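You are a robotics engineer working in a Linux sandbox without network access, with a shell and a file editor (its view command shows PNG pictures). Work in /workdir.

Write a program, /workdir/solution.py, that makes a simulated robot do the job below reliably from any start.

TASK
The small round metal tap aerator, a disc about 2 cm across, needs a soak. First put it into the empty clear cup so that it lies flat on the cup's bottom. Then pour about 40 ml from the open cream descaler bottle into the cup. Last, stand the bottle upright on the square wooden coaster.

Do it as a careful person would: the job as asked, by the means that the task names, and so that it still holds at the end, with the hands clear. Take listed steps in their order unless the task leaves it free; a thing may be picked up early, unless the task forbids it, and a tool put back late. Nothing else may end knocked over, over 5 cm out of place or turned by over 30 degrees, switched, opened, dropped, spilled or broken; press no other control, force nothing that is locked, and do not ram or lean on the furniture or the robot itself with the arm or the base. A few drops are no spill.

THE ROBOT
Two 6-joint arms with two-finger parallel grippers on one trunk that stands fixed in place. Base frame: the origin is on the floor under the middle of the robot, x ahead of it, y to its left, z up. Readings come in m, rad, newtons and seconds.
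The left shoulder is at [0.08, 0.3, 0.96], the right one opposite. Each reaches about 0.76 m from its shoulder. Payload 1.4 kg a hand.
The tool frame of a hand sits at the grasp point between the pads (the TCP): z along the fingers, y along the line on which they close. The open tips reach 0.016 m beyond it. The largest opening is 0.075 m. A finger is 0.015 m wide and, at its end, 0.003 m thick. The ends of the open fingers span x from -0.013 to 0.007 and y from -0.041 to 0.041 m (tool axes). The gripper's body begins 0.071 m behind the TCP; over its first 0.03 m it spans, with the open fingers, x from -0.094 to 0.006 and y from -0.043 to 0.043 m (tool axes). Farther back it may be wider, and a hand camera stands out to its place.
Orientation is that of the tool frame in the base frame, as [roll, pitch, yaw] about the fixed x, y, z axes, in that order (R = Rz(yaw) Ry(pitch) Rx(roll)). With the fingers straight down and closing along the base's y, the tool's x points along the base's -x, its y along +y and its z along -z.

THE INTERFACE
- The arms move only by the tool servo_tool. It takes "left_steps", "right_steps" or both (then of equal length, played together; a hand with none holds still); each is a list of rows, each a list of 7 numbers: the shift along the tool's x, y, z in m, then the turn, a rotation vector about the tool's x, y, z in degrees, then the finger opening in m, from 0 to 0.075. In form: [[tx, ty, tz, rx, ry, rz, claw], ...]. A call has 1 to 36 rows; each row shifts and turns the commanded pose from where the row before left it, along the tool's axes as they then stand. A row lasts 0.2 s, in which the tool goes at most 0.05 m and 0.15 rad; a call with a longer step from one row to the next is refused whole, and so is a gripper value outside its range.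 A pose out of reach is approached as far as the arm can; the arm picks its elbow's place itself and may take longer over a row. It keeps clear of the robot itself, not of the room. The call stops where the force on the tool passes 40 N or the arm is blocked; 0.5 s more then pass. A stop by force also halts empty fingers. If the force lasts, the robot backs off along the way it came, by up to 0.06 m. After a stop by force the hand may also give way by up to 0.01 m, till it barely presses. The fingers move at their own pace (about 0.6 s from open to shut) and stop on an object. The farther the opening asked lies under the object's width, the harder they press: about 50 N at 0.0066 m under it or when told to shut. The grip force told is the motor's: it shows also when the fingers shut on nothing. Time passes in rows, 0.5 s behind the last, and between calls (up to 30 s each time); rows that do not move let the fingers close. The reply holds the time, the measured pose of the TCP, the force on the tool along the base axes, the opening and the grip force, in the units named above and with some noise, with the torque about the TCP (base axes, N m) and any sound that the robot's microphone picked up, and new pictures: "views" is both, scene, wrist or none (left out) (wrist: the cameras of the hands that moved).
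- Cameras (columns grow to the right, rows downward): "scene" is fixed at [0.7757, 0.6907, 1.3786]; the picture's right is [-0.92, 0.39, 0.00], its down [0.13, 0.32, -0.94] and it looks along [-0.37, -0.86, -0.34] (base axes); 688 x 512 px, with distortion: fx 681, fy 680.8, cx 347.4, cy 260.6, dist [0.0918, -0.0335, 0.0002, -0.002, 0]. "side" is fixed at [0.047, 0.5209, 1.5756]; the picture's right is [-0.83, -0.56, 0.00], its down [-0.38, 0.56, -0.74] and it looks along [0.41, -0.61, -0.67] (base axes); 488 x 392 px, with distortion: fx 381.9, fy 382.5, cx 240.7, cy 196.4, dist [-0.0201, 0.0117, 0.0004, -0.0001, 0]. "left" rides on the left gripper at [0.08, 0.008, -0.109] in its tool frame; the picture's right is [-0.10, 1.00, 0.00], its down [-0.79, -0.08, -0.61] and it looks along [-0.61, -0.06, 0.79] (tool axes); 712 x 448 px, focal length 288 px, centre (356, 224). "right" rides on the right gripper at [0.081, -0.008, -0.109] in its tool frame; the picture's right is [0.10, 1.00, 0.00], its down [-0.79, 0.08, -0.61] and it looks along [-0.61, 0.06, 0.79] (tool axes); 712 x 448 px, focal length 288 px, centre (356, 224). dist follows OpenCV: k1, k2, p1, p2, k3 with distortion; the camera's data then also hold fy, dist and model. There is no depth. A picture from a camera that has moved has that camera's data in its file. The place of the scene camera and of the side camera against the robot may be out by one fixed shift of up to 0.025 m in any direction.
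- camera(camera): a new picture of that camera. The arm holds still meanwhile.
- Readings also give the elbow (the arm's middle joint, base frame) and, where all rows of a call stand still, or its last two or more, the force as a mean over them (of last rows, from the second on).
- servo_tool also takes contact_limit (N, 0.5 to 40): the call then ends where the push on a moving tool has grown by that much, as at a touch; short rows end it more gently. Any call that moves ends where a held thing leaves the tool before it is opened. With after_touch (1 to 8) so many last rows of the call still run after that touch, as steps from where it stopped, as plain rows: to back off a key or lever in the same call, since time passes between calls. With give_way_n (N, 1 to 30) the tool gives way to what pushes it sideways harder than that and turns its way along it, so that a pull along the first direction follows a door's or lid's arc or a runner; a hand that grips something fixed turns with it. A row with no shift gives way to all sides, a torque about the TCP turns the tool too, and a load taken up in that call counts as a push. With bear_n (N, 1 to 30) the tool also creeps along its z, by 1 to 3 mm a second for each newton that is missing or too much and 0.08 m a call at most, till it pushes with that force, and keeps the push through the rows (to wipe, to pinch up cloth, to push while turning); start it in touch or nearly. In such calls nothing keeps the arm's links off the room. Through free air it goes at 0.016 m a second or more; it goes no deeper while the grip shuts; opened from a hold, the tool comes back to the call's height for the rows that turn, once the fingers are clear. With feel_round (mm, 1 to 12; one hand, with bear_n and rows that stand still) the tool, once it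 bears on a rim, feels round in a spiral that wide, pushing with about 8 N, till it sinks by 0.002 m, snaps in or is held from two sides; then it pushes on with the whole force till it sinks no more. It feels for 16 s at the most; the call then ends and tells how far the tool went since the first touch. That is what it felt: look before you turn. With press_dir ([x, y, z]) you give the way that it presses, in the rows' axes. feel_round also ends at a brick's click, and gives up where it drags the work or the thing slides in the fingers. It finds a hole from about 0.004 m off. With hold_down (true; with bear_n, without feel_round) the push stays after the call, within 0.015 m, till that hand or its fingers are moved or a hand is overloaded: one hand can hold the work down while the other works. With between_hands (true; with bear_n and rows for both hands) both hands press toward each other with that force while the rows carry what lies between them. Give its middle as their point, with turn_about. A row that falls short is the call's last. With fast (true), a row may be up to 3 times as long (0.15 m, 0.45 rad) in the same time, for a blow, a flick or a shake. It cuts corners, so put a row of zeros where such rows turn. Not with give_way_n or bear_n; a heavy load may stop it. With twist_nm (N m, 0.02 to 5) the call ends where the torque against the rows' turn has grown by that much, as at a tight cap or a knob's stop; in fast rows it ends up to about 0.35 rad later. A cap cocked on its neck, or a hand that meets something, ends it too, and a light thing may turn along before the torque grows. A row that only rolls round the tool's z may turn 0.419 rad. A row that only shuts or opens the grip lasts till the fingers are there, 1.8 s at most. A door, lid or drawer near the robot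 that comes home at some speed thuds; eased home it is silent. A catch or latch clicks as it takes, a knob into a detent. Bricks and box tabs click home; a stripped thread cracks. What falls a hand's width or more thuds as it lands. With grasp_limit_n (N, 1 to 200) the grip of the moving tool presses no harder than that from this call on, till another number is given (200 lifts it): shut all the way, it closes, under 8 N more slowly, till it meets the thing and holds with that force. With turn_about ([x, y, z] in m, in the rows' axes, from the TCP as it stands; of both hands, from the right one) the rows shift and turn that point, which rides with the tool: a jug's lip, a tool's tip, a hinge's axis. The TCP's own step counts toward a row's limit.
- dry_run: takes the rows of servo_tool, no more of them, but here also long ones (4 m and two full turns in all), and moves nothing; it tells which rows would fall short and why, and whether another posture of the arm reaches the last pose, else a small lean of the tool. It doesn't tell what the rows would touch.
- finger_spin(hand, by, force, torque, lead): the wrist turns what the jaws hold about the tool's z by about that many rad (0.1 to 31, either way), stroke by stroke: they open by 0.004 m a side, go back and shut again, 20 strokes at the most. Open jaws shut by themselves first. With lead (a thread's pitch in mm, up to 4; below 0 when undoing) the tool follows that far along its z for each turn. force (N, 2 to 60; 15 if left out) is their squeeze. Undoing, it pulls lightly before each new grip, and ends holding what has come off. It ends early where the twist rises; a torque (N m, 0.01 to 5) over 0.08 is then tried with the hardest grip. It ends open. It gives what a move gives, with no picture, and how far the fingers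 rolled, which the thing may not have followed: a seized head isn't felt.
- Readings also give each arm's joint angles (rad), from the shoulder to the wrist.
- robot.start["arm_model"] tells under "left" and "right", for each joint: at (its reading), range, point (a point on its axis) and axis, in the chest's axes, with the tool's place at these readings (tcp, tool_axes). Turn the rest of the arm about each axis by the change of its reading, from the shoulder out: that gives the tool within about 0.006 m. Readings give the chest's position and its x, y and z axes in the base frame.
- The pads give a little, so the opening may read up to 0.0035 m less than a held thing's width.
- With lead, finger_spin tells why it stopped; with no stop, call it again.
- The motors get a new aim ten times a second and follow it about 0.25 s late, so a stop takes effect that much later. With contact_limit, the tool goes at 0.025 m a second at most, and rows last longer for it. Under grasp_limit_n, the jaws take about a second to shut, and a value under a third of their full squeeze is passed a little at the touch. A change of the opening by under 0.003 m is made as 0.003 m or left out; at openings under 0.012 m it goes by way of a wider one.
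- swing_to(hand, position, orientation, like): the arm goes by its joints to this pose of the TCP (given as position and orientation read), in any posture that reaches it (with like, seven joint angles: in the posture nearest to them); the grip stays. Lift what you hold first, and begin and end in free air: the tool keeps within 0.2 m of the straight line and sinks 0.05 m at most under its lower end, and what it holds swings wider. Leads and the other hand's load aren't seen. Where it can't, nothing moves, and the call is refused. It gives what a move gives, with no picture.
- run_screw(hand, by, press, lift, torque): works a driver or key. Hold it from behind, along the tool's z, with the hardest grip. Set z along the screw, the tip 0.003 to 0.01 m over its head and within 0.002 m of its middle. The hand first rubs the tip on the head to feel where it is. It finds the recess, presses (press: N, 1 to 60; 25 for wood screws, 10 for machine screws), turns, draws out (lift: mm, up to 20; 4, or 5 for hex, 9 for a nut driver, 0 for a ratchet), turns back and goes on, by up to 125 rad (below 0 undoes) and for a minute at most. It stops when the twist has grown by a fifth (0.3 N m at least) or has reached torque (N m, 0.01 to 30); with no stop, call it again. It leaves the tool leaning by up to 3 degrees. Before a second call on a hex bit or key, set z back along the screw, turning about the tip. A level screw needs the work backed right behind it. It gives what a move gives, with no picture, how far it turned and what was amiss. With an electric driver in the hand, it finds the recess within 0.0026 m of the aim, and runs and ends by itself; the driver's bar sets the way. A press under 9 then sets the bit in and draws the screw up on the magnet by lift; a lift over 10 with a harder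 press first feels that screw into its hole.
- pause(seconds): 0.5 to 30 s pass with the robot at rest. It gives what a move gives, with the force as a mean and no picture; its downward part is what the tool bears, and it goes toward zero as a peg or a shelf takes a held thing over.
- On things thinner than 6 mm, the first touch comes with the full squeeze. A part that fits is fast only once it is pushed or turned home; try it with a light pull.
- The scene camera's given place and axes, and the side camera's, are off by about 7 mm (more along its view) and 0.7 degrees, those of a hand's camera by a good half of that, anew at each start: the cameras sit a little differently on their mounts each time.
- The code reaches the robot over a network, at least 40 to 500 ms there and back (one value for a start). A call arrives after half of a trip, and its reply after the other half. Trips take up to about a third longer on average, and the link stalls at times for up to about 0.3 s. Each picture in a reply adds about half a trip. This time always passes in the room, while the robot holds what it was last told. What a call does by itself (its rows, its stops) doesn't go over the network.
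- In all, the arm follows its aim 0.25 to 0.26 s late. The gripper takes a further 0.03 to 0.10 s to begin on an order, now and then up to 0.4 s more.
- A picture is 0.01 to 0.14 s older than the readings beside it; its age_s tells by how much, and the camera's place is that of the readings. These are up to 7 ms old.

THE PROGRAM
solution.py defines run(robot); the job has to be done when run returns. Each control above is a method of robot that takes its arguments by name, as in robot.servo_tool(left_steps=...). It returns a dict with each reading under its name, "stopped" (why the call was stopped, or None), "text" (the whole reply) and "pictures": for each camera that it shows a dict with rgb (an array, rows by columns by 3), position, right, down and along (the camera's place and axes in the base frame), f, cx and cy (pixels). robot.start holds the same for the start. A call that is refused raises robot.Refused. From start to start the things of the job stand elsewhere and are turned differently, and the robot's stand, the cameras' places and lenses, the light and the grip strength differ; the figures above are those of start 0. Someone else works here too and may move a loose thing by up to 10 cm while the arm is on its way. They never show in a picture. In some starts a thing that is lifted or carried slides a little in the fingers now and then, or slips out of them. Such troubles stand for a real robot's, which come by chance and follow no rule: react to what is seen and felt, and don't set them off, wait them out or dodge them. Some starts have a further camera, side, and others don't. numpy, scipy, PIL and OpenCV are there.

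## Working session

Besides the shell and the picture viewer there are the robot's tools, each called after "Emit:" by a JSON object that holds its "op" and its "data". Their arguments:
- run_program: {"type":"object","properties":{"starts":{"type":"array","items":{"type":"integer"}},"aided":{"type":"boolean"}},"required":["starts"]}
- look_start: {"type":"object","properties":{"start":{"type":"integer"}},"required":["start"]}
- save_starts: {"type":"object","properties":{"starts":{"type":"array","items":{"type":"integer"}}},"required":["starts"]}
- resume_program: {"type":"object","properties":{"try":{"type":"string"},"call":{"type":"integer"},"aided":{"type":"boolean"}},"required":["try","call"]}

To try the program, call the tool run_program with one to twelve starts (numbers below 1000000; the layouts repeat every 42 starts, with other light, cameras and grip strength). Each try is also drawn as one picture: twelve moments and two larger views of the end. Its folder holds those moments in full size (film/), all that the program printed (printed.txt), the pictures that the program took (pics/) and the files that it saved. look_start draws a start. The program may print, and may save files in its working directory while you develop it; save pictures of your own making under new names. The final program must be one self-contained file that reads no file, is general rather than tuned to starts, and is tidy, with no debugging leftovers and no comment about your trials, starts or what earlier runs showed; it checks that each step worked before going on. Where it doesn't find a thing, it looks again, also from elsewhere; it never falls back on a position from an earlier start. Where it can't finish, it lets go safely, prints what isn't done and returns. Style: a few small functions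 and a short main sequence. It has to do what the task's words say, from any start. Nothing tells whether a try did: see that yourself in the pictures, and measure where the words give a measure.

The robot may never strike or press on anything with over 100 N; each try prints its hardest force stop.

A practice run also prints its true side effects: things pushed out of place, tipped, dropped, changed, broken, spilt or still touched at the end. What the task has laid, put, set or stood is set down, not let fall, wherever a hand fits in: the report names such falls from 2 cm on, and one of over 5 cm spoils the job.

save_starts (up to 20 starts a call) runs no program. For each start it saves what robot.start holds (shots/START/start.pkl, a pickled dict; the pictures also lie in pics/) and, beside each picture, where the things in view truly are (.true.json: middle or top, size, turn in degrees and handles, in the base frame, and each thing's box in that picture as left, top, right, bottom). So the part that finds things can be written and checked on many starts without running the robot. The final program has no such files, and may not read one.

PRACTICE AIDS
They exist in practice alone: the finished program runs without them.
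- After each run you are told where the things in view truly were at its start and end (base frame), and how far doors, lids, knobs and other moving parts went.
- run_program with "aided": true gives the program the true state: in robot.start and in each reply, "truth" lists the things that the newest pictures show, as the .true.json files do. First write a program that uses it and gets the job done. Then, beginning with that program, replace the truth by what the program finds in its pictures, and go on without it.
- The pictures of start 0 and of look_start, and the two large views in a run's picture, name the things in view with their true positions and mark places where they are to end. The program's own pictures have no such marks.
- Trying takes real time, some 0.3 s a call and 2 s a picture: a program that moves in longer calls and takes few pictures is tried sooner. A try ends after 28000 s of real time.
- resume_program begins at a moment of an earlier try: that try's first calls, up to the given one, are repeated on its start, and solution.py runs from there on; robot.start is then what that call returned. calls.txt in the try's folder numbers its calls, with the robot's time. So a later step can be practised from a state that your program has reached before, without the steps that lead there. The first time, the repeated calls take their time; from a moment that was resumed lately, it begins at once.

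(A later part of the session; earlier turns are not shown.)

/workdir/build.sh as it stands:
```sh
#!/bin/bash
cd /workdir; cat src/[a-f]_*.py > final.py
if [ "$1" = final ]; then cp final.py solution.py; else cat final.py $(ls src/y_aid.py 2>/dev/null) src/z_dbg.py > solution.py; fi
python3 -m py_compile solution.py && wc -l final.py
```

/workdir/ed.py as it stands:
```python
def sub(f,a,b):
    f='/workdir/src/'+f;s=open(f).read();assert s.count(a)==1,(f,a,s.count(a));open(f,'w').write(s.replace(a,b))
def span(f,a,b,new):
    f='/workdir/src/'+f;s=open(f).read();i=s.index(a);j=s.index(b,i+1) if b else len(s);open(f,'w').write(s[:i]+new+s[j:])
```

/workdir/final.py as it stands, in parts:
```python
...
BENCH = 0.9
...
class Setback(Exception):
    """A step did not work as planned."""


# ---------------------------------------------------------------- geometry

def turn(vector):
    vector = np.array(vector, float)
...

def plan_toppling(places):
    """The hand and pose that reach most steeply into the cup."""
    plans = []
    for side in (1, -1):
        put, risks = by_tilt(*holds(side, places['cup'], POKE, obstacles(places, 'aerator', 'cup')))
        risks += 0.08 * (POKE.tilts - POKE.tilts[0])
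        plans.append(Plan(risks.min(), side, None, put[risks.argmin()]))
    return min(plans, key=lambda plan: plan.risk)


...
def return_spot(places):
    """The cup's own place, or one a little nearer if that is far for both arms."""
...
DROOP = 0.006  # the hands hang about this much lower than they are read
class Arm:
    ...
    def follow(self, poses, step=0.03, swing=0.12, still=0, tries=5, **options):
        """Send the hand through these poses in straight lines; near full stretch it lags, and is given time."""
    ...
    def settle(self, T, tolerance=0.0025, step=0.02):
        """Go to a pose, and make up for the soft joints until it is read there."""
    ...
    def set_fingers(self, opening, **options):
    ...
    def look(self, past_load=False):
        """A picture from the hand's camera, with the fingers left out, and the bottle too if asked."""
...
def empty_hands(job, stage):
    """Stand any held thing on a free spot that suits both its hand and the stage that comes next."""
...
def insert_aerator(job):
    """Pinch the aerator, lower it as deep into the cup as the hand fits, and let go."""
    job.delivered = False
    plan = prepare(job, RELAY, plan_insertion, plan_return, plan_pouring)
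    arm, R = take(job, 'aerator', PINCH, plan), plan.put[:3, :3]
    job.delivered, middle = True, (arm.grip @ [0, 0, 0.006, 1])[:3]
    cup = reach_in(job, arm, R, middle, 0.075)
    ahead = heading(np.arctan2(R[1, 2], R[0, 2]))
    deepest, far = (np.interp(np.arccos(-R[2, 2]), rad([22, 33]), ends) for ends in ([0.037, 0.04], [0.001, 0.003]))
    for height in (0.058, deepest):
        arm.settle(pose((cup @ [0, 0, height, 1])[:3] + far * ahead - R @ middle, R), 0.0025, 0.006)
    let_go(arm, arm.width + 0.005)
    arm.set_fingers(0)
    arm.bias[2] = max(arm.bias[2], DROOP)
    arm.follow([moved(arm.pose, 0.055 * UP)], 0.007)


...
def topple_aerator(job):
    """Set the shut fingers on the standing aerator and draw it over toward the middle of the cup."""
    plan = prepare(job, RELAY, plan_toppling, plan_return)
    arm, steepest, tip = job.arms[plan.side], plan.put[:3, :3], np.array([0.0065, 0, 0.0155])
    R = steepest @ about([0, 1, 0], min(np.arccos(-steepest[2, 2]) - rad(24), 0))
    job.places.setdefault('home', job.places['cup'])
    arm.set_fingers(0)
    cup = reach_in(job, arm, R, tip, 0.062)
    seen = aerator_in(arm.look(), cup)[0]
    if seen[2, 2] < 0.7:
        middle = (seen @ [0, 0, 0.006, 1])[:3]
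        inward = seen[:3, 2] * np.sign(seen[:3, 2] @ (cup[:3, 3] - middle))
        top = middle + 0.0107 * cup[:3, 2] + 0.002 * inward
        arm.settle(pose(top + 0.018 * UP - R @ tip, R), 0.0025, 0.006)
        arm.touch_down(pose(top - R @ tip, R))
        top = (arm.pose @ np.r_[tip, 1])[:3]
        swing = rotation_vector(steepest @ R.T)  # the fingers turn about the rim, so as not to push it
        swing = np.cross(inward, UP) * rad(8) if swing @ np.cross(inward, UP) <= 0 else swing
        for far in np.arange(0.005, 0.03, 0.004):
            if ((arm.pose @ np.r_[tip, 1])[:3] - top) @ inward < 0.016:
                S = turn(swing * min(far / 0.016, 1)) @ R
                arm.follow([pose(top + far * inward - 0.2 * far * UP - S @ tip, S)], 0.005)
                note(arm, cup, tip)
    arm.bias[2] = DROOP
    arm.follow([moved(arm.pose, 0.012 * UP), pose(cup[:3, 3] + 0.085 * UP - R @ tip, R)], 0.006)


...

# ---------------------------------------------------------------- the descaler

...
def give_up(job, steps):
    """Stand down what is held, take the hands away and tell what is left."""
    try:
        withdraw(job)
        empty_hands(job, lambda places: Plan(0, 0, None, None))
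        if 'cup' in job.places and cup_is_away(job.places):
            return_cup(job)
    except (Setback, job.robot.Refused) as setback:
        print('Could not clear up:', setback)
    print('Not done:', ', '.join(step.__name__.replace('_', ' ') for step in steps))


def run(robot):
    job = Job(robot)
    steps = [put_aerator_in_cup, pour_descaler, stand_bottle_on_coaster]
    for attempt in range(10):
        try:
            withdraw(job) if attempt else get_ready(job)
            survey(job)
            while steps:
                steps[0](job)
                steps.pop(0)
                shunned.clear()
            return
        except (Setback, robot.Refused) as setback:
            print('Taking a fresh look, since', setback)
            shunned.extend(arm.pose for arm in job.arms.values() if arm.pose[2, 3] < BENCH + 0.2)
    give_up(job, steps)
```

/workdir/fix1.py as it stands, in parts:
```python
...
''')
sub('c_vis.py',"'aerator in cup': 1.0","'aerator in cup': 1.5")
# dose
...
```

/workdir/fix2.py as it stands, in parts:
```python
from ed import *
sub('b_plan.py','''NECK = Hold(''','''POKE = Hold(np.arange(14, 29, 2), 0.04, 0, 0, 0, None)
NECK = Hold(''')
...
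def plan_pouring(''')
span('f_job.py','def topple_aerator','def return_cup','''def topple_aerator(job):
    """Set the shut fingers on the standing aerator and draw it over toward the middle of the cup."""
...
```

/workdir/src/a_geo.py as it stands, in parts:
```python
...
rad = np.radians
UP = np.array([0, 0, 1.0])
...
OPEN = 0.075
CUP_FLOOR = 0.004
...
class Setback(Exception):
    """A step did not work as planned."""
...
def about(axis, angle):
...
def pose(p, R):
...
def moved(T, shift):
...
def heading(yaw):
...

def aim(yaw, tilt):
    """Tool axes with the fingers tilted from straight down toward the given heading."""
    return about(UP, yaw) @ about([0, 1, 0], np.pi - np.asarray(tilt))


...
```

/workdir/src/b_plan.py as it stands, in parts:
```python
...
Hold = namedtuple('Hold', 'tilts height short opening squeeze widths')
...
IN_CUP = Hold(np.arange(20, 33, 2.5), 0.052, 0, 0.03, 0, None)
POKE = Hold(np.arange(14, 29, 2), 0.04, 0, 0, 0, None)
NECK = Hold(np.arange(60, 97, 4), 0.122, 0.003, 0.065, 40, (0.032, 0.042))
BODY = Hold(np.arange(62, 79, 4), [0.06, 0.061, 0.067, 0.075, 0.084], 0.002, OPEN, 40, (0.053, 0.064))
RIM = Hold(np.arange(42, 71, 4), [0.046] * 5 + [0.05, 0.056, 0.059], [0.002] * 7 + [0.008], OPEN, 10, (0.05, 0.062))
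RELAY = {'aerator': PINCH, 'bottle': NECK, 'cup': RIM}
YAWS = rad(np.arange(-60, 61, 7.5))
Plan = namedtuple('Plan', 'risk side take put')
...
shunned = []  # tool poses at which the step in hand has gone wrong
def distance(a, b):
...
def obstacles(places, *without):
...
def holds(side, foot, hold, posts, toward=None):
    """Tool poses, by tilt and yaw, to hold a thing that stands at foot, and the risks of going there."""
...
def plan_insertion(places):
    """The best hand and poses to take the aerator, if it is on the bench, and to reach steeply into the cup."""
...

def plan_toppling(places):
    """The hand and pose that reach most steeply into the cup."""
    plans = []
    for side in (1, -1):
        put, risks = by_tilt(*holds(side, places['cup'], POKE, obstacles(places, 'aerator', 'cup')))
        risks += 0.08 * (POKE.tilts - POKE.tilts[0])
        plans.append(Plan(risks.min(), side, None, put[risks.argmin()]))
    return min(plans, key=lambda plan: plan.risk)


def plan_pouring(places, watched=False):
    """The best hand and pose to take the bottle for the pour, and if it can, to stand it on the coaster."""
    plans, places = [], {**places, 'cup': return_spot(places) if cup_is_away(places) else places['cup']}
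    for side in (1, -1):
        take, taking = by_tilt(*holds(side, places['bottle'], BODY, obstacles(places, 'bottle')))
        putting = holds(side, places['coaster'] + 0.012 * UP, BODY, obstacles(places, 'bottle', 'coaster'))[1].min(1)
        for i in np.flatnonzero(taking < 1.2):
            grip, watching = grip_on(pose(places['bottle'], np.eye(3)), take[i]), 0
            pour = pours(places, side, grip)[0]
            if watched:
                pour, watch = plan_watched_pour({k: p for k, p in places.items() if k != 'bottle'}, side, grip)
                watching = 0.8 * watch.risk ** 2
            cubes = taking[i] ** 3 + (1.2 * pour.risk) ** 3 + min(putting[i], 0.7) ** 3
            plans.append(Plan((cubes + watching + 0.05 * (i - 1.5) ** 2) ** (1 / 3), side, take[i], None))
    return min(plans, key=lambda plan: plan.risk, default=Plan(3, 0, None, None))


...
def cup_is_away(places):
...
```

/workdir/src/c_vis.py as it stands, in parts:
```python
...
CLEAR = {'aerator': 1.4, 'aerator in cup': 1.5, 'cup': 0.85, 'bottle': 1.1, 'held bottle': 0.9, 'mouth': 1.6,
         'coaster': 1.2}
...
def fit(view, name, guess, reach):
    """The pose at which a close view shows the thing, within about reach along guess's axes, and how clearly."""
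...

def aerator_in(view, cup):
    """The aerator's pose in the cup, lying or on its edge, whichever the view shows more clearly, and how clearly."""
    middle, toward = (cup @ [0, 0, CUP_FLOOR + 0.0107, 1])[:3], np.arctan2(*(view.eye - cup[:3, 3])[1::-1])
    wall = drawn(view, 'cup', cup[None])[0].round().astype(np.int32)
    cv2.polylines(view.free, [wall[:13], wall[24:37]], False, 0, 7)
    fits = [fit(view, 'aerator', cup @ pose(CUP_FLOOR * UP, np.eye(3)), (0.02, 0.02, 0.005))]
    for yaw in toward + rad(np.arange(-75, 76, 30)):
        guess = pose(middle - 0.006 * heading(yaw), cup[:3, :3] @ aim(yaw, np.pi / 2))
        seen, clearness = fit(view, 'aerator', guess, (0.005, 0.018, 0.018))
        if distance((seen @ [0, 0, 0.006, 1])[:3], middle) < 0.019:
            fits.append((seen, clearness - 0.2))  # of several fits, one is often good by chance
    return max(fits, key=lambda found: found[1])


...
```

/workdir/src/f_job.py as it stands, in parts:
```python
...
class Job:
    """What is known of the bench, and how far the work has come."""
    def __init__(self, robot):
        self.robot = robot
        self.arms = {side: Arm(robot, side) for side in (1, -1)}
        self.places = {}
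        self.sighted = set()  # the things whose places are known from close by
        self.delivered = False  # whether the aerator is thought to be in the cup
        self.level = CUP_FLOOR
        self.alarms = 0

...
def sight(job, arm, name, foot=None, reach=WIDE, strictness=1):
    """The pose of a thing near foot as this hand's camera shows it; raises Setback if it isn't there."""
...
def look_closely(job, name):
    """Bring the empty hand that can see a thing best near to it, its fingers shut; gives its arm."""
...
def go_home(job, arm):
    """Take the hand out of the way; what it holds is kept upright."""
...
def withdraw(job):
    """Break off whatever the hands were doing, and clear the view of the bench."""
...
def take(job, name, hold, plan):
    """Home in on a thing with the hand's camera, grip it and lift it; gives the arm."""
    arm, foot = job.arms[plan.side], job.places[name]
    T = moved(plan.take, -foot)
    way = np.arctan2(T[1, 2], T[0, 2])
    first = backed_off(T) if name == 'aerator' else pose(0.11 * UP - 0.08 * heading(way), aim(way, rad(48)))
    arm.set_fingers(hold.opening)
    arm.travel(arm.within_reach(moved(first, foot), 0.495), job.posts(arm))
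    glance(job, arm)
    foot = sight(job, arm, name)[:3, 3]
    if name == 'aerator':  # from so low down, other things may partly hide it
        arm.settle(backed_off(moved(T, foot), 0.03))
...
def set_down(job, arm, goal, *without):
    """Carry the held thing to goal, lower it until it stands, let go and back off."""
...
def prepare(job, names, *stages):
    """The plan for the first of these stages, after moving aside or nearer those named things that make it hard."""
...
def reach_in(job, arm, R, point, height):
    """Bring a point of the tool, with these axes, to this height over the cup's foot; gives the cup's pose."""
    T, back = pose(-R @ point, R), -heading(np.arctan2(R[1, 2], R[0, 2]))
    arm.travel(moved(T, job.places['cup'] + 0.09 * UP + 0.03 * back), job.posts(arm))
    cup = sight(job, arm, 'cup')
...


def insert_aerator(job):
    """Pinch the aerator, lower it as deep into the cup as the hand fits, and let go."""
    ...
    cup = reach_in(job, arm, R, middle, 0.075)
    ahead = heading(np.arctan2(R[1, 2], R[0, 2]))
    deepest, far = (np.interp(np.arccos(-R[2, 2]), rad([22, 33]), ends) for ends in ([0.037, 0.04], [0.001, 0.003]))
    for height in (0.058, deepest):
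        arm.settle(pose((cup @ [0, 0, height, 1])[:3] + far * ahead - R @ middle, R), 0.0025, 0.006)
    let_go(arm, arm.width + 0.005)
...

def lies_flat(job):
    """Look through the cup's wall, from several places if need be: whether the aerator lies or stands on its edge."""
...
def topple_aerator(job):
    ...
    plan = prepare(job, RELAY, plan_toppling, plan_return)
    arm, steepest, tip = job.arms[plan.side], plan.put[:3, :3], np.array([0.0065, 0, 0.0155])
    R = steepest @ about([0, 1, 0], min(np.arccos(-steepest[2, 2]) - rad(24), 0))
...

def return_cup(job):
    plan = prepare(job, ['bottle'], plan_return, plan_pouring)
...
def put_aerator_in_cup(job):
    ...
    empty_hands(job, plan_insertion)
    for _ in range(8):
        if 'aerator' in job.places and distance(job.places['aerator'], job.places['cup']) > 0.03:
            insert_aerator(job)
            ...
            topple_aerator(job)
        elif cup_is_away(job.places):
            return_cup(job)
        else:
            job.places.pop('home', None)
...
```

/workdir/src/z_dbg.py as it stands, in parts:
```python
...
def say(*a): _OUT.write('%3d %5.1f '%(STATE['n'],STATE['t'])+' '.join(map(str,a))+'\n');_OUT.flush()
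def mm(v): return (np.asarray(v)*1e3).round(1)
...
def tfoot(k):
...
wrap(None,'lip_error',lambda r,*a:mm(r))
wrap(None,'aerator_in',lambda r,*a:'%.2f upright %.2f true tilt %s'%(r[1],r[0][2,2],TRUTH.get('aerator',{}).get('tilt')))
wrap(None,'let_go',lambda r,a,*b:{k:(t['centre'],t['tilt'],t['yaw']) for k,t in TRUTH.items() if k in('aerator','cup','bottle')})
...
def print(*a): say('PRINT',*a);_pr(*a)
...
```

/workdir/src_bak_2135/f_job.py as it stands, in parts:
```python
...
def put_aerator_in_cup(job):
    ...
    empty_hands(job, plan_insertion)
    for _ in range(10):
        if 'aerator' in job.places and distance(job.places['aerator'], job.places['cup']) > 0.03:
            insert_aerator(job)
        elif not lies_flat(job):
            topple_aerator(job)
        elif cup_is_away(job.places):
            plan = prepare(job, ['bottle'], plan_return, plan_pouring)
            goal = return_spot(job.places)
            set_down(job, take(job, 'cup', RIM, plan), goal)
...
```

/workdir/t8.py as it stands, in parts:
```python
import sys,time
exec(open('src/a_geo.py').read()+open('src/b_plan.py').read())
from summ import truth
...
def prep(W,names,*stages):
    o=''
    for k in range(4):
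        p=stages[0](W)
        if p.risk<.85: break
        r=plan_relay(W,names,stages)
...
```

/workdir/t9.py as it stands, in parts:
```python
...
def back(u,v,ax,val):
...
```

```bash
cd /workdir; d=$(ls -d runs/*_start52 | tail -1); echo $d; grep -e NOTE -e PRINT -e touch_down -e Error -e TEXT $d/out.txt | cut -c1-190
```

```text
runs/059_start52
 13 214.3 NOTE seen [12.2  2.6 14.1] [-0.98 -0.18 -0.1 ]
 17 225.4 NOTE press tip [18.7  0.3 19.7] tilt 31.9 cmd [-4.4  0.  -7.2] aer [12.4 -0.3 14. ] 90 cup [0.579, -0.117, 0.93] 0
 18 227.3 NOTE drag tip [12.2  0.1 18.6] tilt 28.8 cmd [-4.1  0.8 -6.6] aer [ 9.2 -0.4 16. ] 71 cup [0.579, -0.117, 0.93] 0
 19 229.3 NOTE drag tip [ 7.5 -0.1 16.6] tilt 26.5 cmd [-5.3  1.  -5.1] aer [ 8.  -1.1 16. ] 64 cup [0.579, -0.117, 0.93] 0
 20 231.4 NOTE drag tip [ 0.4  0.6 15.5] tilt 23.1 cmd [-4.2  1.  -4.5] aer [13.3 -0.8 15. ] 88 cup [0.574, -0.117, 0.931] 2
 21 233.7 NOTE drag tip [-9.   0.9 12.4] tilt 20.2 cmd [-5.4  0.9 -1.9] aer [14.9  0.6 16. ] 83 cup [0.565, -0.119, 0.933] 7
 22 237.9 NOTE up tip [ 2.9  0.3 60.2] tilt 29.3 cmd [-2.4  3.3 10.8] aer [13.6  0.4 14. ] 90 cup [0.555, -0.122, 0.93] 0
 24 237.9 NOTE seen [11.7  2.2 15.8] [-0.98 -0.2  -0.05]
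 29 251.9 NOTE press tip [12.8  0.8 21.7] tilt 30.3 cmd [-3.6  1.6 -7.9] aer [13.8  1.6 14. ] 90 cup [0.561, -0.121, 0.93] 0
 30 253.0 NOTE drag tip [ 8.4 -0.1 19.9] tilt 28.1 cmd [-5.4  2.3 -6. ] aer [13.6  0.7 14. ] 90 cup [0.561, -0.121, 0.93] 0
 31 255.0 NOTE drag tip [ 3.3 -0.5 19.3] tilt 25.1 cmd [-6.4  2.7 -5.5] aer [11.4  0.3 16. ] 75 cup [0.561, -0.12, 0.93] 0
 32 256.9 NOTE drag tip [-4.4  0.2 18.4] tilt 21.6 cmd [-4.8  2.6 -4.6] aer [13.8  1.7 15. ] 89 cup [0.557, -0.12, 0.93] 1
 33 258.9 NOTE drag tip [-12.4   0.2  14. ] tilt 17.9 cmd [-3.3  3.  -0.2] aer [12.9  1.9 14. ] 90 cup [0.55, -0.119, 0.93] 0
 34 262.6 NOTE up tip [ 1.5  2.8 56.4] tilt 27.6 cmd [-1.2  3.1 14.5] aer [12.8  2.  14. ] 90 cup [0.549, -0.119, 0.93] 0
 36 262.6 NOTE seen [11.5  4.3 14.6] [-0.96 -0.25 -0.09]
 39 271.2 NOTE press tip [23.   1.9 22.2] tilt 30.7 cmd [-6.9  2.  -9.6] aer [13.2  2.4 14. ] 90 cup [0.562, -0.114, 0.93] 0
 40 272.4 NOTE drag tip [15.9  1.5 21.7] tilt 28.0 cmd [-5.9  2.9 -9.3] aer [ 9.7  1.4 16. ] 70 cup [0.562, -0.114, 0.93] 0
 41 274.4 NOTE drag tip [ 9.6  1.  18.5] tilt 24.7 cmd [-5.9  3.4 -6.4] aer [11.9  1.9 14. ] 90 cup [0.562, -0.114, 0.93] 0
 42 276.3 NOTE drag tip [ 3.7  1.1 16.7] tilt 21.6 cmd [-6.2  3.3 -4.9] aer [11.9  2.  15. ] 89 cup [0.558, -0.113, 0.93] 0
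 43 278.2 NOTE drag tip [-3.8  1.5 13.6] tilt 18.2 cmd [-4.8  3.1 -1.9] aer [13.1  2.7 15. ] 86 cup [0.554, -0.115, 0.932] 4
 44 282.2 NOTE up tip [ 2.7  1.9 59.2] tilt 27.7 cmd [-1.6  4.  11.7] aer [11.9  1.9 14. ] 90 cup [0.551, -0.116, 0.93] 0
```

```bash
cd /workdir; cat > fix3.py <<'E'
from ed import *
sub('b_plan.py','''POKE = Hold(np.arange(14, 29, 2), 0.04, 0, 0, 0, None)
''','')
span('b_plan.py','def plan_toppling(','def plan_pouring(','''def plan_turn(places, angle):
    """The best hand and poses to take the cup and to turn it on the spot by about this angle."""
    plans = []
    for side in (1, -1):
        T, risks = holds(side, places['cup'], RIM, obstacles(places, 'cup'))
        risks = np.maximum(risks[:, :, None], risks[:, None]) ** 2 + abs(YAWS - YAWS[:, None] - angle)
        tilt, start, end = np.unravel_index(risks.argmin(), risks.shape)
        plans.append(Plan(risks.min(), side, T[tilt, start], T[tilt, end]))
    return min(plans, key=lambda plan: plan.risk)


''')
sub('a_geo.py','''def aim(yaw, tilt):''','''def yaw_of(T):
    """The heading of a pose's z axis."""
    return np.arctan2(T[1, 2], T[0, 2])


def aim(yaw, tilt):''')
sub('f_job.py','way = np.arctan2(T[1, 2], T[0, 2])','way = yaw_of(T)')
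sub('f_job.py','-heading(np.arctan2(R[1, 2], R[0, 2]))','-heading(yaw_of(R))')
sub('f_job.py','''    ahead = heading(np.arctan2(R[1, 2], R[0, 2]))
''','')
sub('f_job.py','+ far * ahead - R @ middle','+ far * heading(yaw_of(R)) - R @ middle')
sub('f_job.py','''        self.level = CUP_FLOOR
''','''        self.turned = 0  # how far the cup has been turned
        self.level = CUP_FLOOR
''')
sub('c_vis.py','''def aerator_in(view, cup):''','''def aerator_in(view, cup, may_lie=True):''')
sub('c_vis.py','''    return max(fits, key=lambda found: found[1])
''','''    return max(fits if may_lie else fits[1:] or fits, key=lambda found: found[1])
''')
span('f_job.py','def lies_flat(job):','def return_cup','''def look_into_cup(job):
    """The aerator's pose as it is seen through the cup's wall, from several places if need be."""
    seen, clearness = None, 0
    for _ in range(3):
        arm = look_closely(job, 'cup')
        seen, clearness = max((seen, clearness), aerator_in(arm.look(), sight(job, arm, 'cup')), key=lambda fit: fit[1])
        if clearness > CLEAR['aerator in cup']:
            break
        shunned.append(arm.pose)
    go_home(job, arm)
    job.places.pop('aerator', None)
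    job.delivered = bool(clearness > CLEAR['aerator in cup'] - 0.4 * job.delivered)
    if not job.delivered:
        raise Setback('the aerator is not seen in the cup')
    return seen


def turn_cup(job, angle):
    plan, spot = plan_turn(job.places, angle), job.places['cup']
    arm, angle = take(job, 'cup', RIM, plan), yaw_of(plan.put) - yaw_of(plan.take)
    arm.grip, job.turned = arm.grip @ pose(0 * UP, about(UP, -angle)), job.turned + angle
    set_down(job, arm, spot)


def topple_aerator(job, seen):
    """Press the shut fingers on the top of the standing aerator and draw it over; that works only sideways."""
    plan = prepare(job, RELAY, plan_insertion, plan_return)
    askew = (yaw_of(plan.put) - yaw_of(seen)) % np.pi - np.pi / 2
    if abs(askew) > rad(30):
        turn_cup(job, askew)
        plan = plan_insertion(job.places)
    arm, R, tip = job.arms[plan.side], plan.put[:3, :3], np.array([0.0035, 0, 0.0165])
    job.places.setdefault('home', job.places['cup'])
    arm.set_fingers(0)
    cup = reach_in(job, arm, R, tip, 0.062)
    seen = aerator_in(arm.look(), cup, may_lie=False)[0]
    middle = (seen @ [0, 0, 0.006, 1])[:3]
    inward = heading(yaw_of(seen)) * np.sign(heading(yaw_of(seen)) @ (cup[:3, 3] - middle))
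    top = middle + 0.0107 * UP + 0.0055 * inward + 0.005 * heading(yaw_of(R))

    def drawn_by(far):  # the fingers lean so as to keep clear of the rim
        leaning = about(np.cross(inward, UP), max((top - cup[:3, 3]) @ inward + far, 0) / 0.06) @ R
        return pose(top + far * (inward - 0.25 * UP) - leaning @ tip, leaning)

    arm.settle(moved(drawn_by(0), 0.012 * UP), 0.002, 0.006)
    arm.bias[2] = -0.012
    for far in np.arange(0, 0.03, 0.006):
        if ((arm.pose @ np.r_[tip, 1])[:3] - top) @ inward < 0.015:
            arm.follow([drawn_by(far)], 0.004)
            note(arm, cup, tip)
    arm.bias[2] = DROOP
    arm.follow([moved(arm.pose, 0.012 * UP), pose(cup[:3, 3] + 0.085 * UP - R @ tip, R)], 0.006)


''')
span('f_job.py','''    for _ in range(8):
        if 'aerator' in''','''        elif cup_is_away(job.places):
            return_cup(job)
        else''','''    for _ in range(10):
        if 'aerator' in job.places and distance(job.places['aerator'], job.places['cup']) > 0.03:
            insert_aerator(job)
        elif (seen := look_into_cup(job))[2, 2] < 0.7:
            topple_aerator(job, seen)
        elif abs(job.turned) > rad(12):
            turn_cup(job, -job.turned)
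''')
E
python3 fix3.py; python3 --version; cat > src/y_aid.py <<'E'

def note(arm,cup,tip,tag=''):
    M=np.linalg.inv(cup)@arm.pose;yaw=yaw_of(M);A=about(UP,-yaw);c,a=TRUTH['cup'],TRUTH.get('aerator',{'centre':[0,0,0],'tilt':0,'yaw':0})
    say('NOTE',tag,'tip',mm(A@(M@np.r_[tip,1])[:3]),'tilt %.1f yaw %d'%(np.degrees(np.arccos(-M[2,2])),np.degrees(yaw)),'cmd',mm((arm.command-arm.pose)[:3,3]),'aer',mm(A@(np.subtract(a['centre'],c['centre'])+.03*UP)),a['tilt'],a['yaw'],'cup',c['centre'],c['tilt'],c['yaw'])
_ai=aerator_in
def aerator_in(view,cup,**k):
    r=_ai(view,cup,**k);M=np.linalg.inv(cup)@r[0];c,a=TRUTH['cup'],TRUTH.get('aerator',{'centre':[0,0,0],'tilt':0})
    say('NOTE seen',mm((M@[0,0,.006,1])[:3]),M[:3,2].round(2),'true',mm(np.subtract(a['centre'],c['centre'])+.03*UP),a.get('yaw'));return r
def run(robot):
    job=Job(robot);job.delivered=True;job.alarms=2
    job.robot.start['pictures']={'scene':1}
    for arm in job.arms.values(): arm.opening=float(np.clip(arm.width,0,OPEN))
    job.places={k:tfoot(k) for k in ('cup','bottle','coaster','sprayer','pad') if k in TRUTH};job.places['edge']=np.array([.514,0,.9]);withdraw(job)
    job.arms[1].camera_offset=np.array([-1.9,.8,-5.6])/1e3;job.arms[-1].camera_offset=np.array([.2,.8,-4.2])/1e3
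    for k in range(2):
        topple_aerator(job,look_into_cup(job))
        if abs(TRUTH['aerator']['tilt']-90)>60: print('flat',k);return
E
sed -i "s/wrap(None,'aerator_in',lambda r,\*a:/wrap(None,'aerator_in',lambda r,*a,**k:/" src/z_dbg.py; ./build.sh; python3 - <<'E'
from lib import *
P={'cup':np.array([.573,-.119,.9]),'bottle':np.array([.738,.03,.9]),'coaster':np.array([.681,-.152,.9]),'sprayer':np.array([.68,-.395,.9]),'pad':np.array([.58,.226,.9])}
for a in (-90,90,60):
    p=plan_turn(P,rad(a));print(p.risk,p.side,np.degrees([yaw_of(p.take),yaw_of(p.put),np.arccos(-p.take[2,2])]))
E
```

```text
Python 3.13.15
1344 final.py
0.0038050426185157198 -1 [ 64.4342 -25.5658  46.    ]
0.0038050426185157198 -1 [-25.5658  64.4342  46.    ]
0.0007516133567438458 -1 [-10.5658  49.4342  42.    ]
```

Emit:
{"op": "resume_program", "data": {"try": "051_start52", "call": 87, "aided": true}}

```text
start 52: the program ran to its end; ended at 341 s after 74 calls; force stops 0; side effects: dose cup was pushed out of place; picture: runs/060_start52/film.png
truly, at the start (base frame, m): tap aerator middle [0.542, 0.067, 0.906], turned 163.0 degrees; dosing cup middle [0.603, -0.024, 0.93], turned 119.0 degrees; descaler bottle middle [0.738, 0.03, 0.965], turned 163.0 degrees; split wooden coaster middle [0.681, -0.152, 0.906], turned 86.0 degrees; paint pad middle [0.58, 0.226, 0.927], turned -90.0 degrees; touch-up paint tray middle [0.58, 0.46, 0.91], turned -90.0 degrees; pressure sprayer middle [0.68, -0.395, 1.006], turned -90.0 degrees; right tool drawer middle [0.686, -0.23, 0.761], slid to 0.0 (shut 0.0, open 0.336); left tool drawer middle [0.686, 0.43, 0.761], slid to 0.0 (shut 0.0, open 0.336); sprayer vent key middle [0.726, -0.394, 1.056], slid to -0.0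 (shut 0.0, open 0.003); glue gun switch middle [0.772, 0.362, 0.935], turned to -0.0 degrees (shut 0.0, open 40.0); trimmer battery middle [0.63, 0.6, 0.932], turned -90.0 degrees; sprayer thumb trigger middle [0.68, -0.456, 1.105], slid to -0.0 (shut 0.0, open 0.003); sprayer pump handle middle [0.68, -0.394, 1.141], slid to -0.0 (shut 0.0, open 0.09); glue gun middle [0.819, 0.35, 0.915], turned -90.0 degrees; soap bar middle [0.269, -0.686, 0.973], turned 179.0 degrees
truly, at the end (base frame, m): tap aerator middle [0.566, -0.137, 0.914], turned 32.0 degrees; dosing cup middle [0.563, -0.125, 0.93], turned 47.0 degrees; descaler bottle middle [0.738, 0.03, 0.965], turned 163.0 degrees; split wooden coaster middle [0.681, -0.152, 0.906], turned 86.0 degrees; right tool drawer middle [0.686, -0.23, 0.761], slid to 0.0 (shut 0.0, open 0.336); pressure sprayer middle [0.68, -0.395, 1.006], turned -90.0 degrees; sprayer vent key middle [0.726, -0.394, 1.056], slid to -0.0 (shut 0.0, open 0.003); descaler cap middle [0.85, -0.03, 0.91], turned 0.0 degrees; sprayer pump handle middle [0.68, -0.394, 1.141], slid to -0.0 (shut 0.0, open 0.09); sprayer thumb trigger middle [0.68, -0.456, 1.105], slid to -0.0 (shut 0.0, open 0.003); paint pad middle [0.58, 0.226, 0.927], turned -90.0 degrees; touch-up paint tray middle [0.58, 0.46, 0.91], turned -90.0 degrees; pipe coupling middle [0.984, -0.174, 1.01], turned -90.0 degrees; rechargeable battery middle [0.95, 0.03, 0.925], turned 0.0 degrees; pipe nut middle [0.984, -0.182, 0.915], turned -90.0 degrees; pipe elbow middle [0.992, -0.189, 1.09], turned -90.0 degrees
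truly, parts that move: right tool drawer slides from 0 (shut) to 336 (open) mm: 0 at the start, 0 to 0 on the way, 0 at the end; left tool drawer slides from 0 (shut) to 336 (open) mm: 0 at the start, 0 to 0 on the way, 0 at the end; sprayer vent key slides from 0 (shut) to 3 (open) mm: -0 at the start, -0 to -0 on the way, -0 at the end; glue gun switch turns from 0 (shut) to 40 (open) degrees: -0 at the start, -0 to -0 on the way, -0 at the end; sprayer thumb trigger slides from 0 (shut) to 3 (open) mm: -0 at the start, -0 to -0 on the way, -0 at the end; sprayer pump handle slides from 0 (shut) to 90 (open) mm: -0 at the start, -0 to -0 on the way, -0 at the end; shampoo bottle flip lid turns from 0 (shut) to 150 (open) degrees: -0 at the start, -0 to -0 on the way, -0 at the end
```

```bash
cd /workdir; d=$(ls -d runs/*_start52 | tail -1); echo $d; grep -e NOTE -e PRINT -e touch_down -e Error -e TEXT -e let_go $d/out.txt | cut -c1-190
```

```text
runs/060_start52
 10 208.8 NOTE seen [ 9.6 -0.4 15.7] [-1.   -0.05  0.01] true [12.  2. 14.] 109.0
 32 250.0 touch_down (5 calls) right err [2.2 1.2 2.6] bias [-1.4  3.9  6.6]
 33 251.9 let_go (1 calls) {'aerator': ([0.587, -0.135, 0.914], 90, 38.0), 'cup': ([0.58, -0.125, 0.93], 0, 49.0), 'bottle': ([0.738, 0.03, 0.965], 0, 163.0)}
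 44 275.2 NOTE seen [ 9.7 -8.7 15.7] [-0.56  0.83 -0.02] true [  7. -10.  14.] 38.0
 47 284.3 NOTE  tip [15.7 -5.1 12.6] tilt 32.7 yaw 15 cmd [-5.5 -0.   1.6] aer [ -2.  -10.9  14. ] 90 37.0 cup [0.58, -0.13, 0.93] 0 45.0
 48 285.4 NOTE  tip [15.8 -2.4 12. ] tilt 32.9 yaw 15 cmd [-8.2  2.3  0.6] aer [ -2.3 -11.8  15. ] 90 37.0 cup [0.58, -0.13, 0.93] 0 44.0
 49 286.5 NOTE  tip [12.8  0.5 11.1] tilt 32.3 yaw 18 cmd [-7.7  4.4 -0.2] aer [ -2.8 -11.7  15. ] 90 37.0 cup [0.577, -0.128, 0.93] 0 45.0
 50 288.5 NOTE  tip [ 9.8  8.  10.7] tilt 30.9 yaw 27 cmd [-4.1  2.3 -1.6] aer [ -4.2 -10.2  14. ] 90 37.0 cup [0.573, -0.125, 0.93] 0 45.0
 55 300.1 NOTE seen [ -0.5 -10.8  14.1] [ 0.58 -0.81 -0.03] true [  1. -11.  14.] 37.0
 64 321.7 NOTE seen [ -0.2 -10.1  15.2] [-0.56  0.83  0.01] true [  1. -11.  14.] 37.0
 70 333.2 NOTE  tip [ 4.9 -3.6 17.6] tilt 32.2 yaw 16 cmd [-6.7  0.6 -3.9] aer [ -0.7 -13.3  14. ] 90 31.0 cup [0.57, -0.127, 0.93] 0 45.0
 71 334.4 NOTE  tip [ 4.6 -1.6 17.6] tilt 32.2 yaw 16 cmd [-9.   3.4 -5.4] aer [ -0.9 -13.3  15. ] 90 31.0 cup [0.57, -0.127, 0.93] 0 45.0
 72 335.5 NOTE  tip [ 1.3  7.4 15.3] tilt 31.1 yaw 26 cmd [-5.5  1.  -4.7] aer [ -4.  -12.5  15. ] 90 31.0 cup [0.565, -0.125, 0.93] 0 45.0
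 73 336.7 NOTE  tip [ 3.7 12.4 14. ] tilt 30.9 yaw 36 cmd [-6.6  1.1 -5.1] aer [ -4.8 -11.4  15. ] 90 31.0 cup [0.564, -0.126, 0.93] 1 45.0
```

```bash
cd /workdir; wc -l runs/060_start52/calls.txt; sed -n '118,128p' runs/060_start52/calls.txt; sed -n '/ let_go/,/NOTE seen/p' runs/060_start52/out.txt | cut -c1-120 | head -12; python3 - <<'E'
from ed import *
sub('f_job.py','np.array([0.0035, 0, 0.0165])','np.array([0.0065, 0, 0.0155])')
sub('f_job.py','0.0055 * inward + 0.005 * heading(yaw_of(R))','0.003 * inward')
sub('f_job.py','max((top - cup[:3, 3]) @ inward + far, 0) / 0.06','((top - cup[:3, 3]) @ inward + far) / 0.07')
sub('y_aid.py','''    for k in range(2):
        topple_aerator(job,look_into_cup(job))
''','''    for k in range(4):
        topple_aerator(job,pose(0*UP,aim(rad(TRUTH['aerator']['yaw']-90),np.pi/2)))
''')
E
./build.sh
```

```text
161 runs/060_start52/calls.txt
118 248.8 s servo_tool
119 250.0 s servo_tool
120 251.9 s servo_tool
121 253.6 s servo_tool
122 253.9 s camera
123 258.1 s servo_tool
124 259.9 s servo_tool
125 266.0 s servo_tool
126 270.7 s servo_tool
127 270.9 s camera
128 273.5 s servo_tool
 33 251.9 let_go (1 calls) {'aerator': ([0.587, -0.135, 0.914], 90, 38.0), 'cup': ([0.58, -0.125, 0.93], 0, 49.0), 'bott
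 35 253.6 fit#10 cup 1.35 moved [ 0.3  2.8 -1.2] lean [ 0.1 -5. ] vs truth [-4.1 10.3  9.9] tilt 0
 36 258.1 travel (1 calls) right to [ 0.3  -0.33  1.14] 20/43 err [ 1.7  0.6 -1.5]
 37 259.9 set_fingers (1 calls) right 0.075 -> 0.0751
 38 266.0 set_fingers (1 calls) right 0.000 -> 0.0000
 39 270.7 travel (1 calls) right to [ 0.542 -0.127  1.006] 19/32 err [ 3.1 -4.3  3.1]
 40 270.7 fit#11 cup 1.29 moved [-0.  -8.2  5.5] lean [-1.8 -1.4] vs truth [-4.1  2.1 11.5] tilt 0
 42 275.2 settle (2 calls) right err [ 0.8 -0.7 -0.1] bias [-1.   0.4  2.7]
 43 275.2 fit#12 cup 1.35 moved [-1.6 -1.1 -1.3] lean [ 0.1 -2.6] vs truth [-5.7  0.9 10.3] tilt 0
 44 275.2 fit#13 aerator 1.35 moved [  8.1 -13.   -0.4] lean [-3.9 -0.7] vs truth [-4.6 -2.2 13.9] tilt 90
 44 275.2 fit#14 aerator 2.17 moved [ 9.4 -9.   0.5] lean [-32.3  47.3] vs truth [ 0.4 -3.4 25.5] tilt 90
 44 275.2 fit#15 aerator 1.28 moved [ 12.7 -10.7   0.1] lean [-54.8  16.1] vs truth [ 5.6 -2.6 25.1] tilt 90
1344 final.py
```

Emit:
{"op": "resume_program", "data": {"try": "060_start52", "call": 124, "aided": true}}

```text
start 52: the program ran to its end; ended at 390 s after 67 calls; force stops 0; side effects: dose cup was pushed out of place; picture: runs/061_start52/film.png
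truly, at the start (base frame, m): tap aerator middle [0.542, 0.067, 0.906], turned 163.0 degrees; dosing cup middle [0.603, -0.024, 0.93], turned 119.0 degrees; descaler bottle middle [0.738, 0.03, 0.965], turned 163.0 degrees; split wooden coaster middle [0.681, -0.152, 0.906], turned 86.0 degrees; paint pad middle [0.58, 0.226, 0.927], turned -90.0 degrees; touch-up paint tray middle [0.58, 0.46, 0.91], turned -90.0 degrees; pressure sprayer middle [0.68, -0.395, 1.006], turned -90.0 degrees; right tool drawer middle [0.686, -0.23, 0.761], slid to 0.0 (shut 0.0, open 0.336); left tool drawer middle [0.686, 0.43, 0.761], slid to 0.0 (shut 0.0, open 0.336); sprayer vent key middle [0.726, -0.394, 1.056], slid to -0.0 (shut 0.0, open 0.003); glue gun switch middle [0.772, 0.362, 0.935], turned to -0.0 degrees (shut 0.0, open 40.0); trimmer battery middle [0.63, 0.6, 0.932], turned -90.0 degrees; sprayer thumb trigger middle [0.68, -0.456, 1.105], slid to -0.0 (shut 0.0, open 0.003); sprayer pump handle middle [0.68, -0.394, 1.141], slid to -0.0 (shut 0.0, open 0.09); glue gun middle [0.819, 0.35, 0.915], turned -90.0 degrees; soap bar middle [0.269, -0.686, 0.973], turned 179.0 degrees
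truly, at the end (base frame, m): tap aerator middle [0.573, -0.131, 0.914], turned 33.0 degrees; dosing cup middle [0.565, -0.12, 0.93], turned 48.0 degrees; descaler bottle middle [0.738, 0.03, 0.965], turned 163.0 degrees; split wooden coaster middle [0.681, -0.152, 0.906], turned 86.0 degrees; pressure sprayer middle [0.68, -0.395, 1.006], turned -90.0 degrees; right tool drawer middle [0.686, -0.23, 0.761], slid to 0.0 (shut 0.0, open 0.336); sprayer vent key middle [0.726, -0.394, 1.056], slid to -0.0 (shut 0.0, open 0.003); sprayer pump handle middle [0.68, -0.394, 1.141], slid to -0.0 (shut 0.0, open 0.09); descaler cap middle [0.85, -0.03, 0.91], turned 0.0 degrees; sprayer thumb trigger middle [0.68, -0.456, 1.105], slid to -0.0 (shut 0.0, open 0.003); paint pad middle [0.58, 0.226, 0.927], turned -90.0 degrees; touch-up paint tray middle [0.58, 0.46, 0.91], turned -90.0 degrees; pipe coupling middle [0.984, -0.174, 1.01], turned -90.0 degrees; rechargeable battery middle [0.95, 0.03, 0.925], turned 0.0 degrees; pipe elbow middle [0.992, -0.189, 1.09], turned -90.0 degrees; pipe nut middle [0.984, -0.182, 0.915], turned -90.0 degrees
truly, parts that move: right tool drawer slides from 0 (shut) to 336 (open) mm: 0 at the start, 0 to 0 on the way, 0 at the end; left tool drawer slides from 0 (shut) to 336 (open) mm: 0 at the start, 0 to 0 on the way, 0 at the end; sprayer vent key slides from 0 (shut) to 3 (open) mm: -0 at the start, -0 to -0 on the way, -0 at the end; glue gun switch turns from 0 (shut) to 40 (open) degrees: -0 at the start, -0 to -0 on the way, -0 at the end; sprayer thumb trigger slides from 0 (shut) to 3 (open) mm: -0 at the start, -0 to -0 on the way, -0 at the end; sprayer pump handle slides from 0 (shut) to 90 (open) mm: -0 at the start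, -0 to -0 on the way, -0 at the end; shampoo bottle flip lid turns from 0 (shut) to 150 (open) degrees: -0 at the start, -0 to -0 on the way, -0 at the end; lantern switch turns from 0 (shut) to 40 (open) degrees: 0 at the start, 0 to 0 on the way, 0 at the end
```

```bash
cd /workdir; d=$(ls -d runs/*_start52 | tail -1); echo $d; grep -e NOTE -e PRINT -e touch_down -e Error -e TEXT -e let_go $d/out.txt | cut -c1-190
```

```text
runs/061_start52
 12 283.5 NOTE seen [ 6.6 -8.3 15.9] [-0.56  0.83  0.  ] true [  7. -10.  14.] 38.0
 15 291.0 NOTE  tip [ 7.1 -4.2 21.8] tilt 33.3 yaw 8 cmd [-2.8 -1.2 -7.4] aer [  6.6 -10.1  15. ] 90 37.0 cup [0.58, -0.125, 0.93] 0 49.0
 16 292.1 NOTE  tip [ 2.1  1.5 22.8] tilt 31.7 yaw 14 cmd [-0.1 -1.5 -9.9] aer [  3.6 -10.2  14. ] 90 35.0 cup [0.578, -0.124, 0.93] 0 47.0
 17 293.3 NOTE  tip [ 1.7  6.5 22.7] tilt 30.3 yaw 21 cmd [ -1.   -1.3 -11.3] aer [  3.2 -10.9  14. ] 90 36.0 cup [0.577, -0.124, 0.93] 0 48.0
 18 294.6 NOTE  tip [ 1.5 11.9 21.7] tilt 30.0 yaw 29 cmd [ -0.5  -0.7 -11.8] aer [  1.6 -11.3  15. ] 90 37.0 cup [0.576, -0.123, 0.93] 0 49.0
 27 313.8 NOTE seen [ 6.8 -7.3 15.5] [-0.58  0.82 -0.  ] true [ 7. -9. 14.] 37.0
 31 322.3 NOTE  tip [ 8.7 -3.7 22.6] tilt 34.4 yaw 9 cmd [-3.4 -1.2 -8.5] aer [ 6.6 -9.2 15. ] 90 37.0 cup [0.576, -0.123, 0.93] 0 49.0
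 32 323.4 NOTE  tip [ 3.4  2.1 22. ] tilt 33.0 yaw 15 cmd [-0.1 -1.6 -9.5] aer [  4.9 -12.7  14. ] 90 35.0 cup [0.574, -0.123, 0.93] 0 49.0
 33 324.7 NOTE  tip [ 2.5  6.8 21.6] tilt 31.5 yaw 22 cmd [ -0.6  -1.1 -10.6] aer [  1.9 -13.8  14. ] 90 35.0 cup [0.574, -0.122, 0.93] 0 49.0
 34 325.8 NOTE  tip [ 3.1 12.2 20.7] tilt 30.8 yaw 30 cmd [ -0.8  -1.  -11.3] aer [  0.5 -13.   15. ] 90 35.0 cup [0.573, -0.122, 0.93] 0 49.0
 43 344.4 NOTE seen [  9.6 -10.5  14.8] [-0.53  0.85 -0.01] true [  8. -11.  14.] 35.0
 49 354.3 NOTE  tip [10.2 -5.9 19.8] tilt 34.2 yaw 3 cmd [-2.7 -0.5 -6.5] aer [  7.3 -11.5  15. ] 90 34.0 cup [0.572, -0.122, 0.93] 0 49.0
 50 355.4 NOTE  tip [ 4.8 -0.9 21.1] tilt 32.5 yaw 8 cmd [-0.  -0.7 -9.4] aer [  6.5 -11.   14. ] 90 33.0 cup [0.569, -0.121, 0.93] 0 47.0
 51 356.6 NOTE  tip [ 3.3  3.4 19.8] tilt 31.3 yaw 16 cmd [-0.5  0.  -9.7] aer [  4.6 -12.8  14. ] 90 33.0 cup [0.568, -0.12, 0.93] 0 48.0
 52 357.7 NOTE  tip [ 3.8  9.3 19.3] tilt 30.3 yaw 23 cmd [ -1.1  -0.8 -10.9] aer [  2.8 -13.3  15. ] 90 33.0 cup [0.567, -0.12, 0.93] 0 47.0
 61 375.4 NOTE seen [ 8.4 -8.9 15.5] [-0.51  0.86  0.01] true [  8. -11.  14.] 33.0
 63 382.0 NOTE  tip [12.  -6.2 23.2] tilt 34.6 yaw 7 cmd [-4.8 -1.9 -9.2] aer [  6.6 -11.   15. ] 90 32.0 cup [0.567, -0.12, 0.93] 0 47.0
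 64 383.1 NOTE  tip [ 9.5 -2.9 23.2] tilt 33.6 yaw 13 cmd [ -4.8  -0.9 -10.6] aer [ 5.2 -8.4 16. ] 72 46.0 cup [0.567, -0.12, 0.93] 0 47.0
 65 384.2 NOTE  tip [ 3.3  3.  21.2] tilt 31.6 yaw 21 cmd [ -0.2  -0.4 -10.1] aer [  4.4 -13.5  14. ] 90 34.0 cup [0.566, -0.12, 0.93] 0 48.0
 66 385.4 NOTE  tip [ 4.8  8.4 21. ] tilt 31.2 yaw 29 cmd [ -1.3  -1.  -11.6] aer [  2.5 -14.   14. ] 90 33.0 cup [0.565, -0.12, 0.93] 0 47.0
```

```bash
cd /workdir; rm src/y_aid.py; cat > fix4.py <<'E'
from ed import *
sub('a_geo.py','''    """A step did not work as planned."""
''','''    """A step did not work as planned."""


class DeadEnd(Setback):
    """Trying again would not help."""
''')
sub('a_geo.py','''def aim(yaw, tilt):''','''def tilt_of(T):
    """The angle of a pose's z axis from straight down."""
    return np.arccos(-T[2, 2])


def aim(yaw, tilt):''')
sub('f_job.py','np.interp(np.arccos(-R[2, 2]), rad([22, 33]), ends)','np.interp(tilt_of(R), rad([22, 33]), ends)')
sub('b_plan.py','''def plan_turn(''','''def plan_toppling(places):
    """As for reaching into the cup, but the fingers need to be steeper to get down to the aerator."""
    plan = plan_insertion(places)
    return plan._replace(risk=max(plan.risk, np.interp(tilt_of(plan.put), rad([20, 33]), [0.5, 1.25])))


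def plan_turn(''')
sub('f_job.py','''    plan = prepare(job, RELAY, plan_insertion, plan_return)
''','''    plan = prepare(job, RELAY, plan_toppling, plan_return)
''')
sub('f_job.py','''        plan = plan_insertion(job.places)
''','''        plan = plan_toppling(job.places)
''')
sub('f_job.py','''            note(arm, cup, tip)
''','')
span('f_job.py','def return_cup','# ---------------------------------------------------------------- the descaler','''def put_cup_back(job):
    if abs(job.turned) > rad(12):
        turn_cup(job, -job.turned)
    if cup_is_away(job.places):
        plan = prepare(job, ['bottle'], plan_return, plan_pouring)
        goal = return_spot(job.places)
        set_down(job, take(job, 'cup', RIM, plan), goal)


def put_aerator_in_cup(job):
    """The cup is fetched nearer for this where the hand could not reach into it steeply, and is then put back."""
    empty_hands(job, plan_insertion)
    for _ in range(9):
        if 'aerator' in job.places and distance(job.places['aerator'], job.places['cup']) > 0.03:
            insert_aerator(job)
        elif (seen := look_into_cup(job))[2, 2] < 0.7:
            topple_aerator(job, seen)
        elif abs(job.turned) > rad(12) or cup_is_away(job.places):
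            put_cup_back(job)
        else:
            job.places.pop('home', None)
            return
    raise DeadEnd('the aerator will not lie flat')


''')
sub('f_job.py','''        if 'cup' in job.places and cup_is_away(job.places):
            return_cup(job)
''','''        if 'cup' in job.places:
            put_cup_back(job)
''')
span('f_job.py','''        except (Setback, robot.Refused) as setback:
            print('Taking''',None,'''        except DeadEnd as setback:
            print('Stopping, since', setback)
            break
        except (Setback, robot.Refused) as setback:
            print('Taking a fresh look, since', setback)
            shunned.extend(arm.pose for arm in job.arms.values() if arm.pose[2, 3] < BENCH + 0.2)
    give_up(job, steps)
''')
E
python3 fix4.py; ./build.sh; awk 'length>120' final.py; python3 -m pyflakes final.py 2>&1 | head; grep -n "TRUTH\[name\]" src/z_dbg.py | cut -c1-50
```

```text
1362 final.py
python3.13: No module named pyflakes
35:    f=tfoot(name);say('fit#%d'%(len(LOG)-1),nam
```

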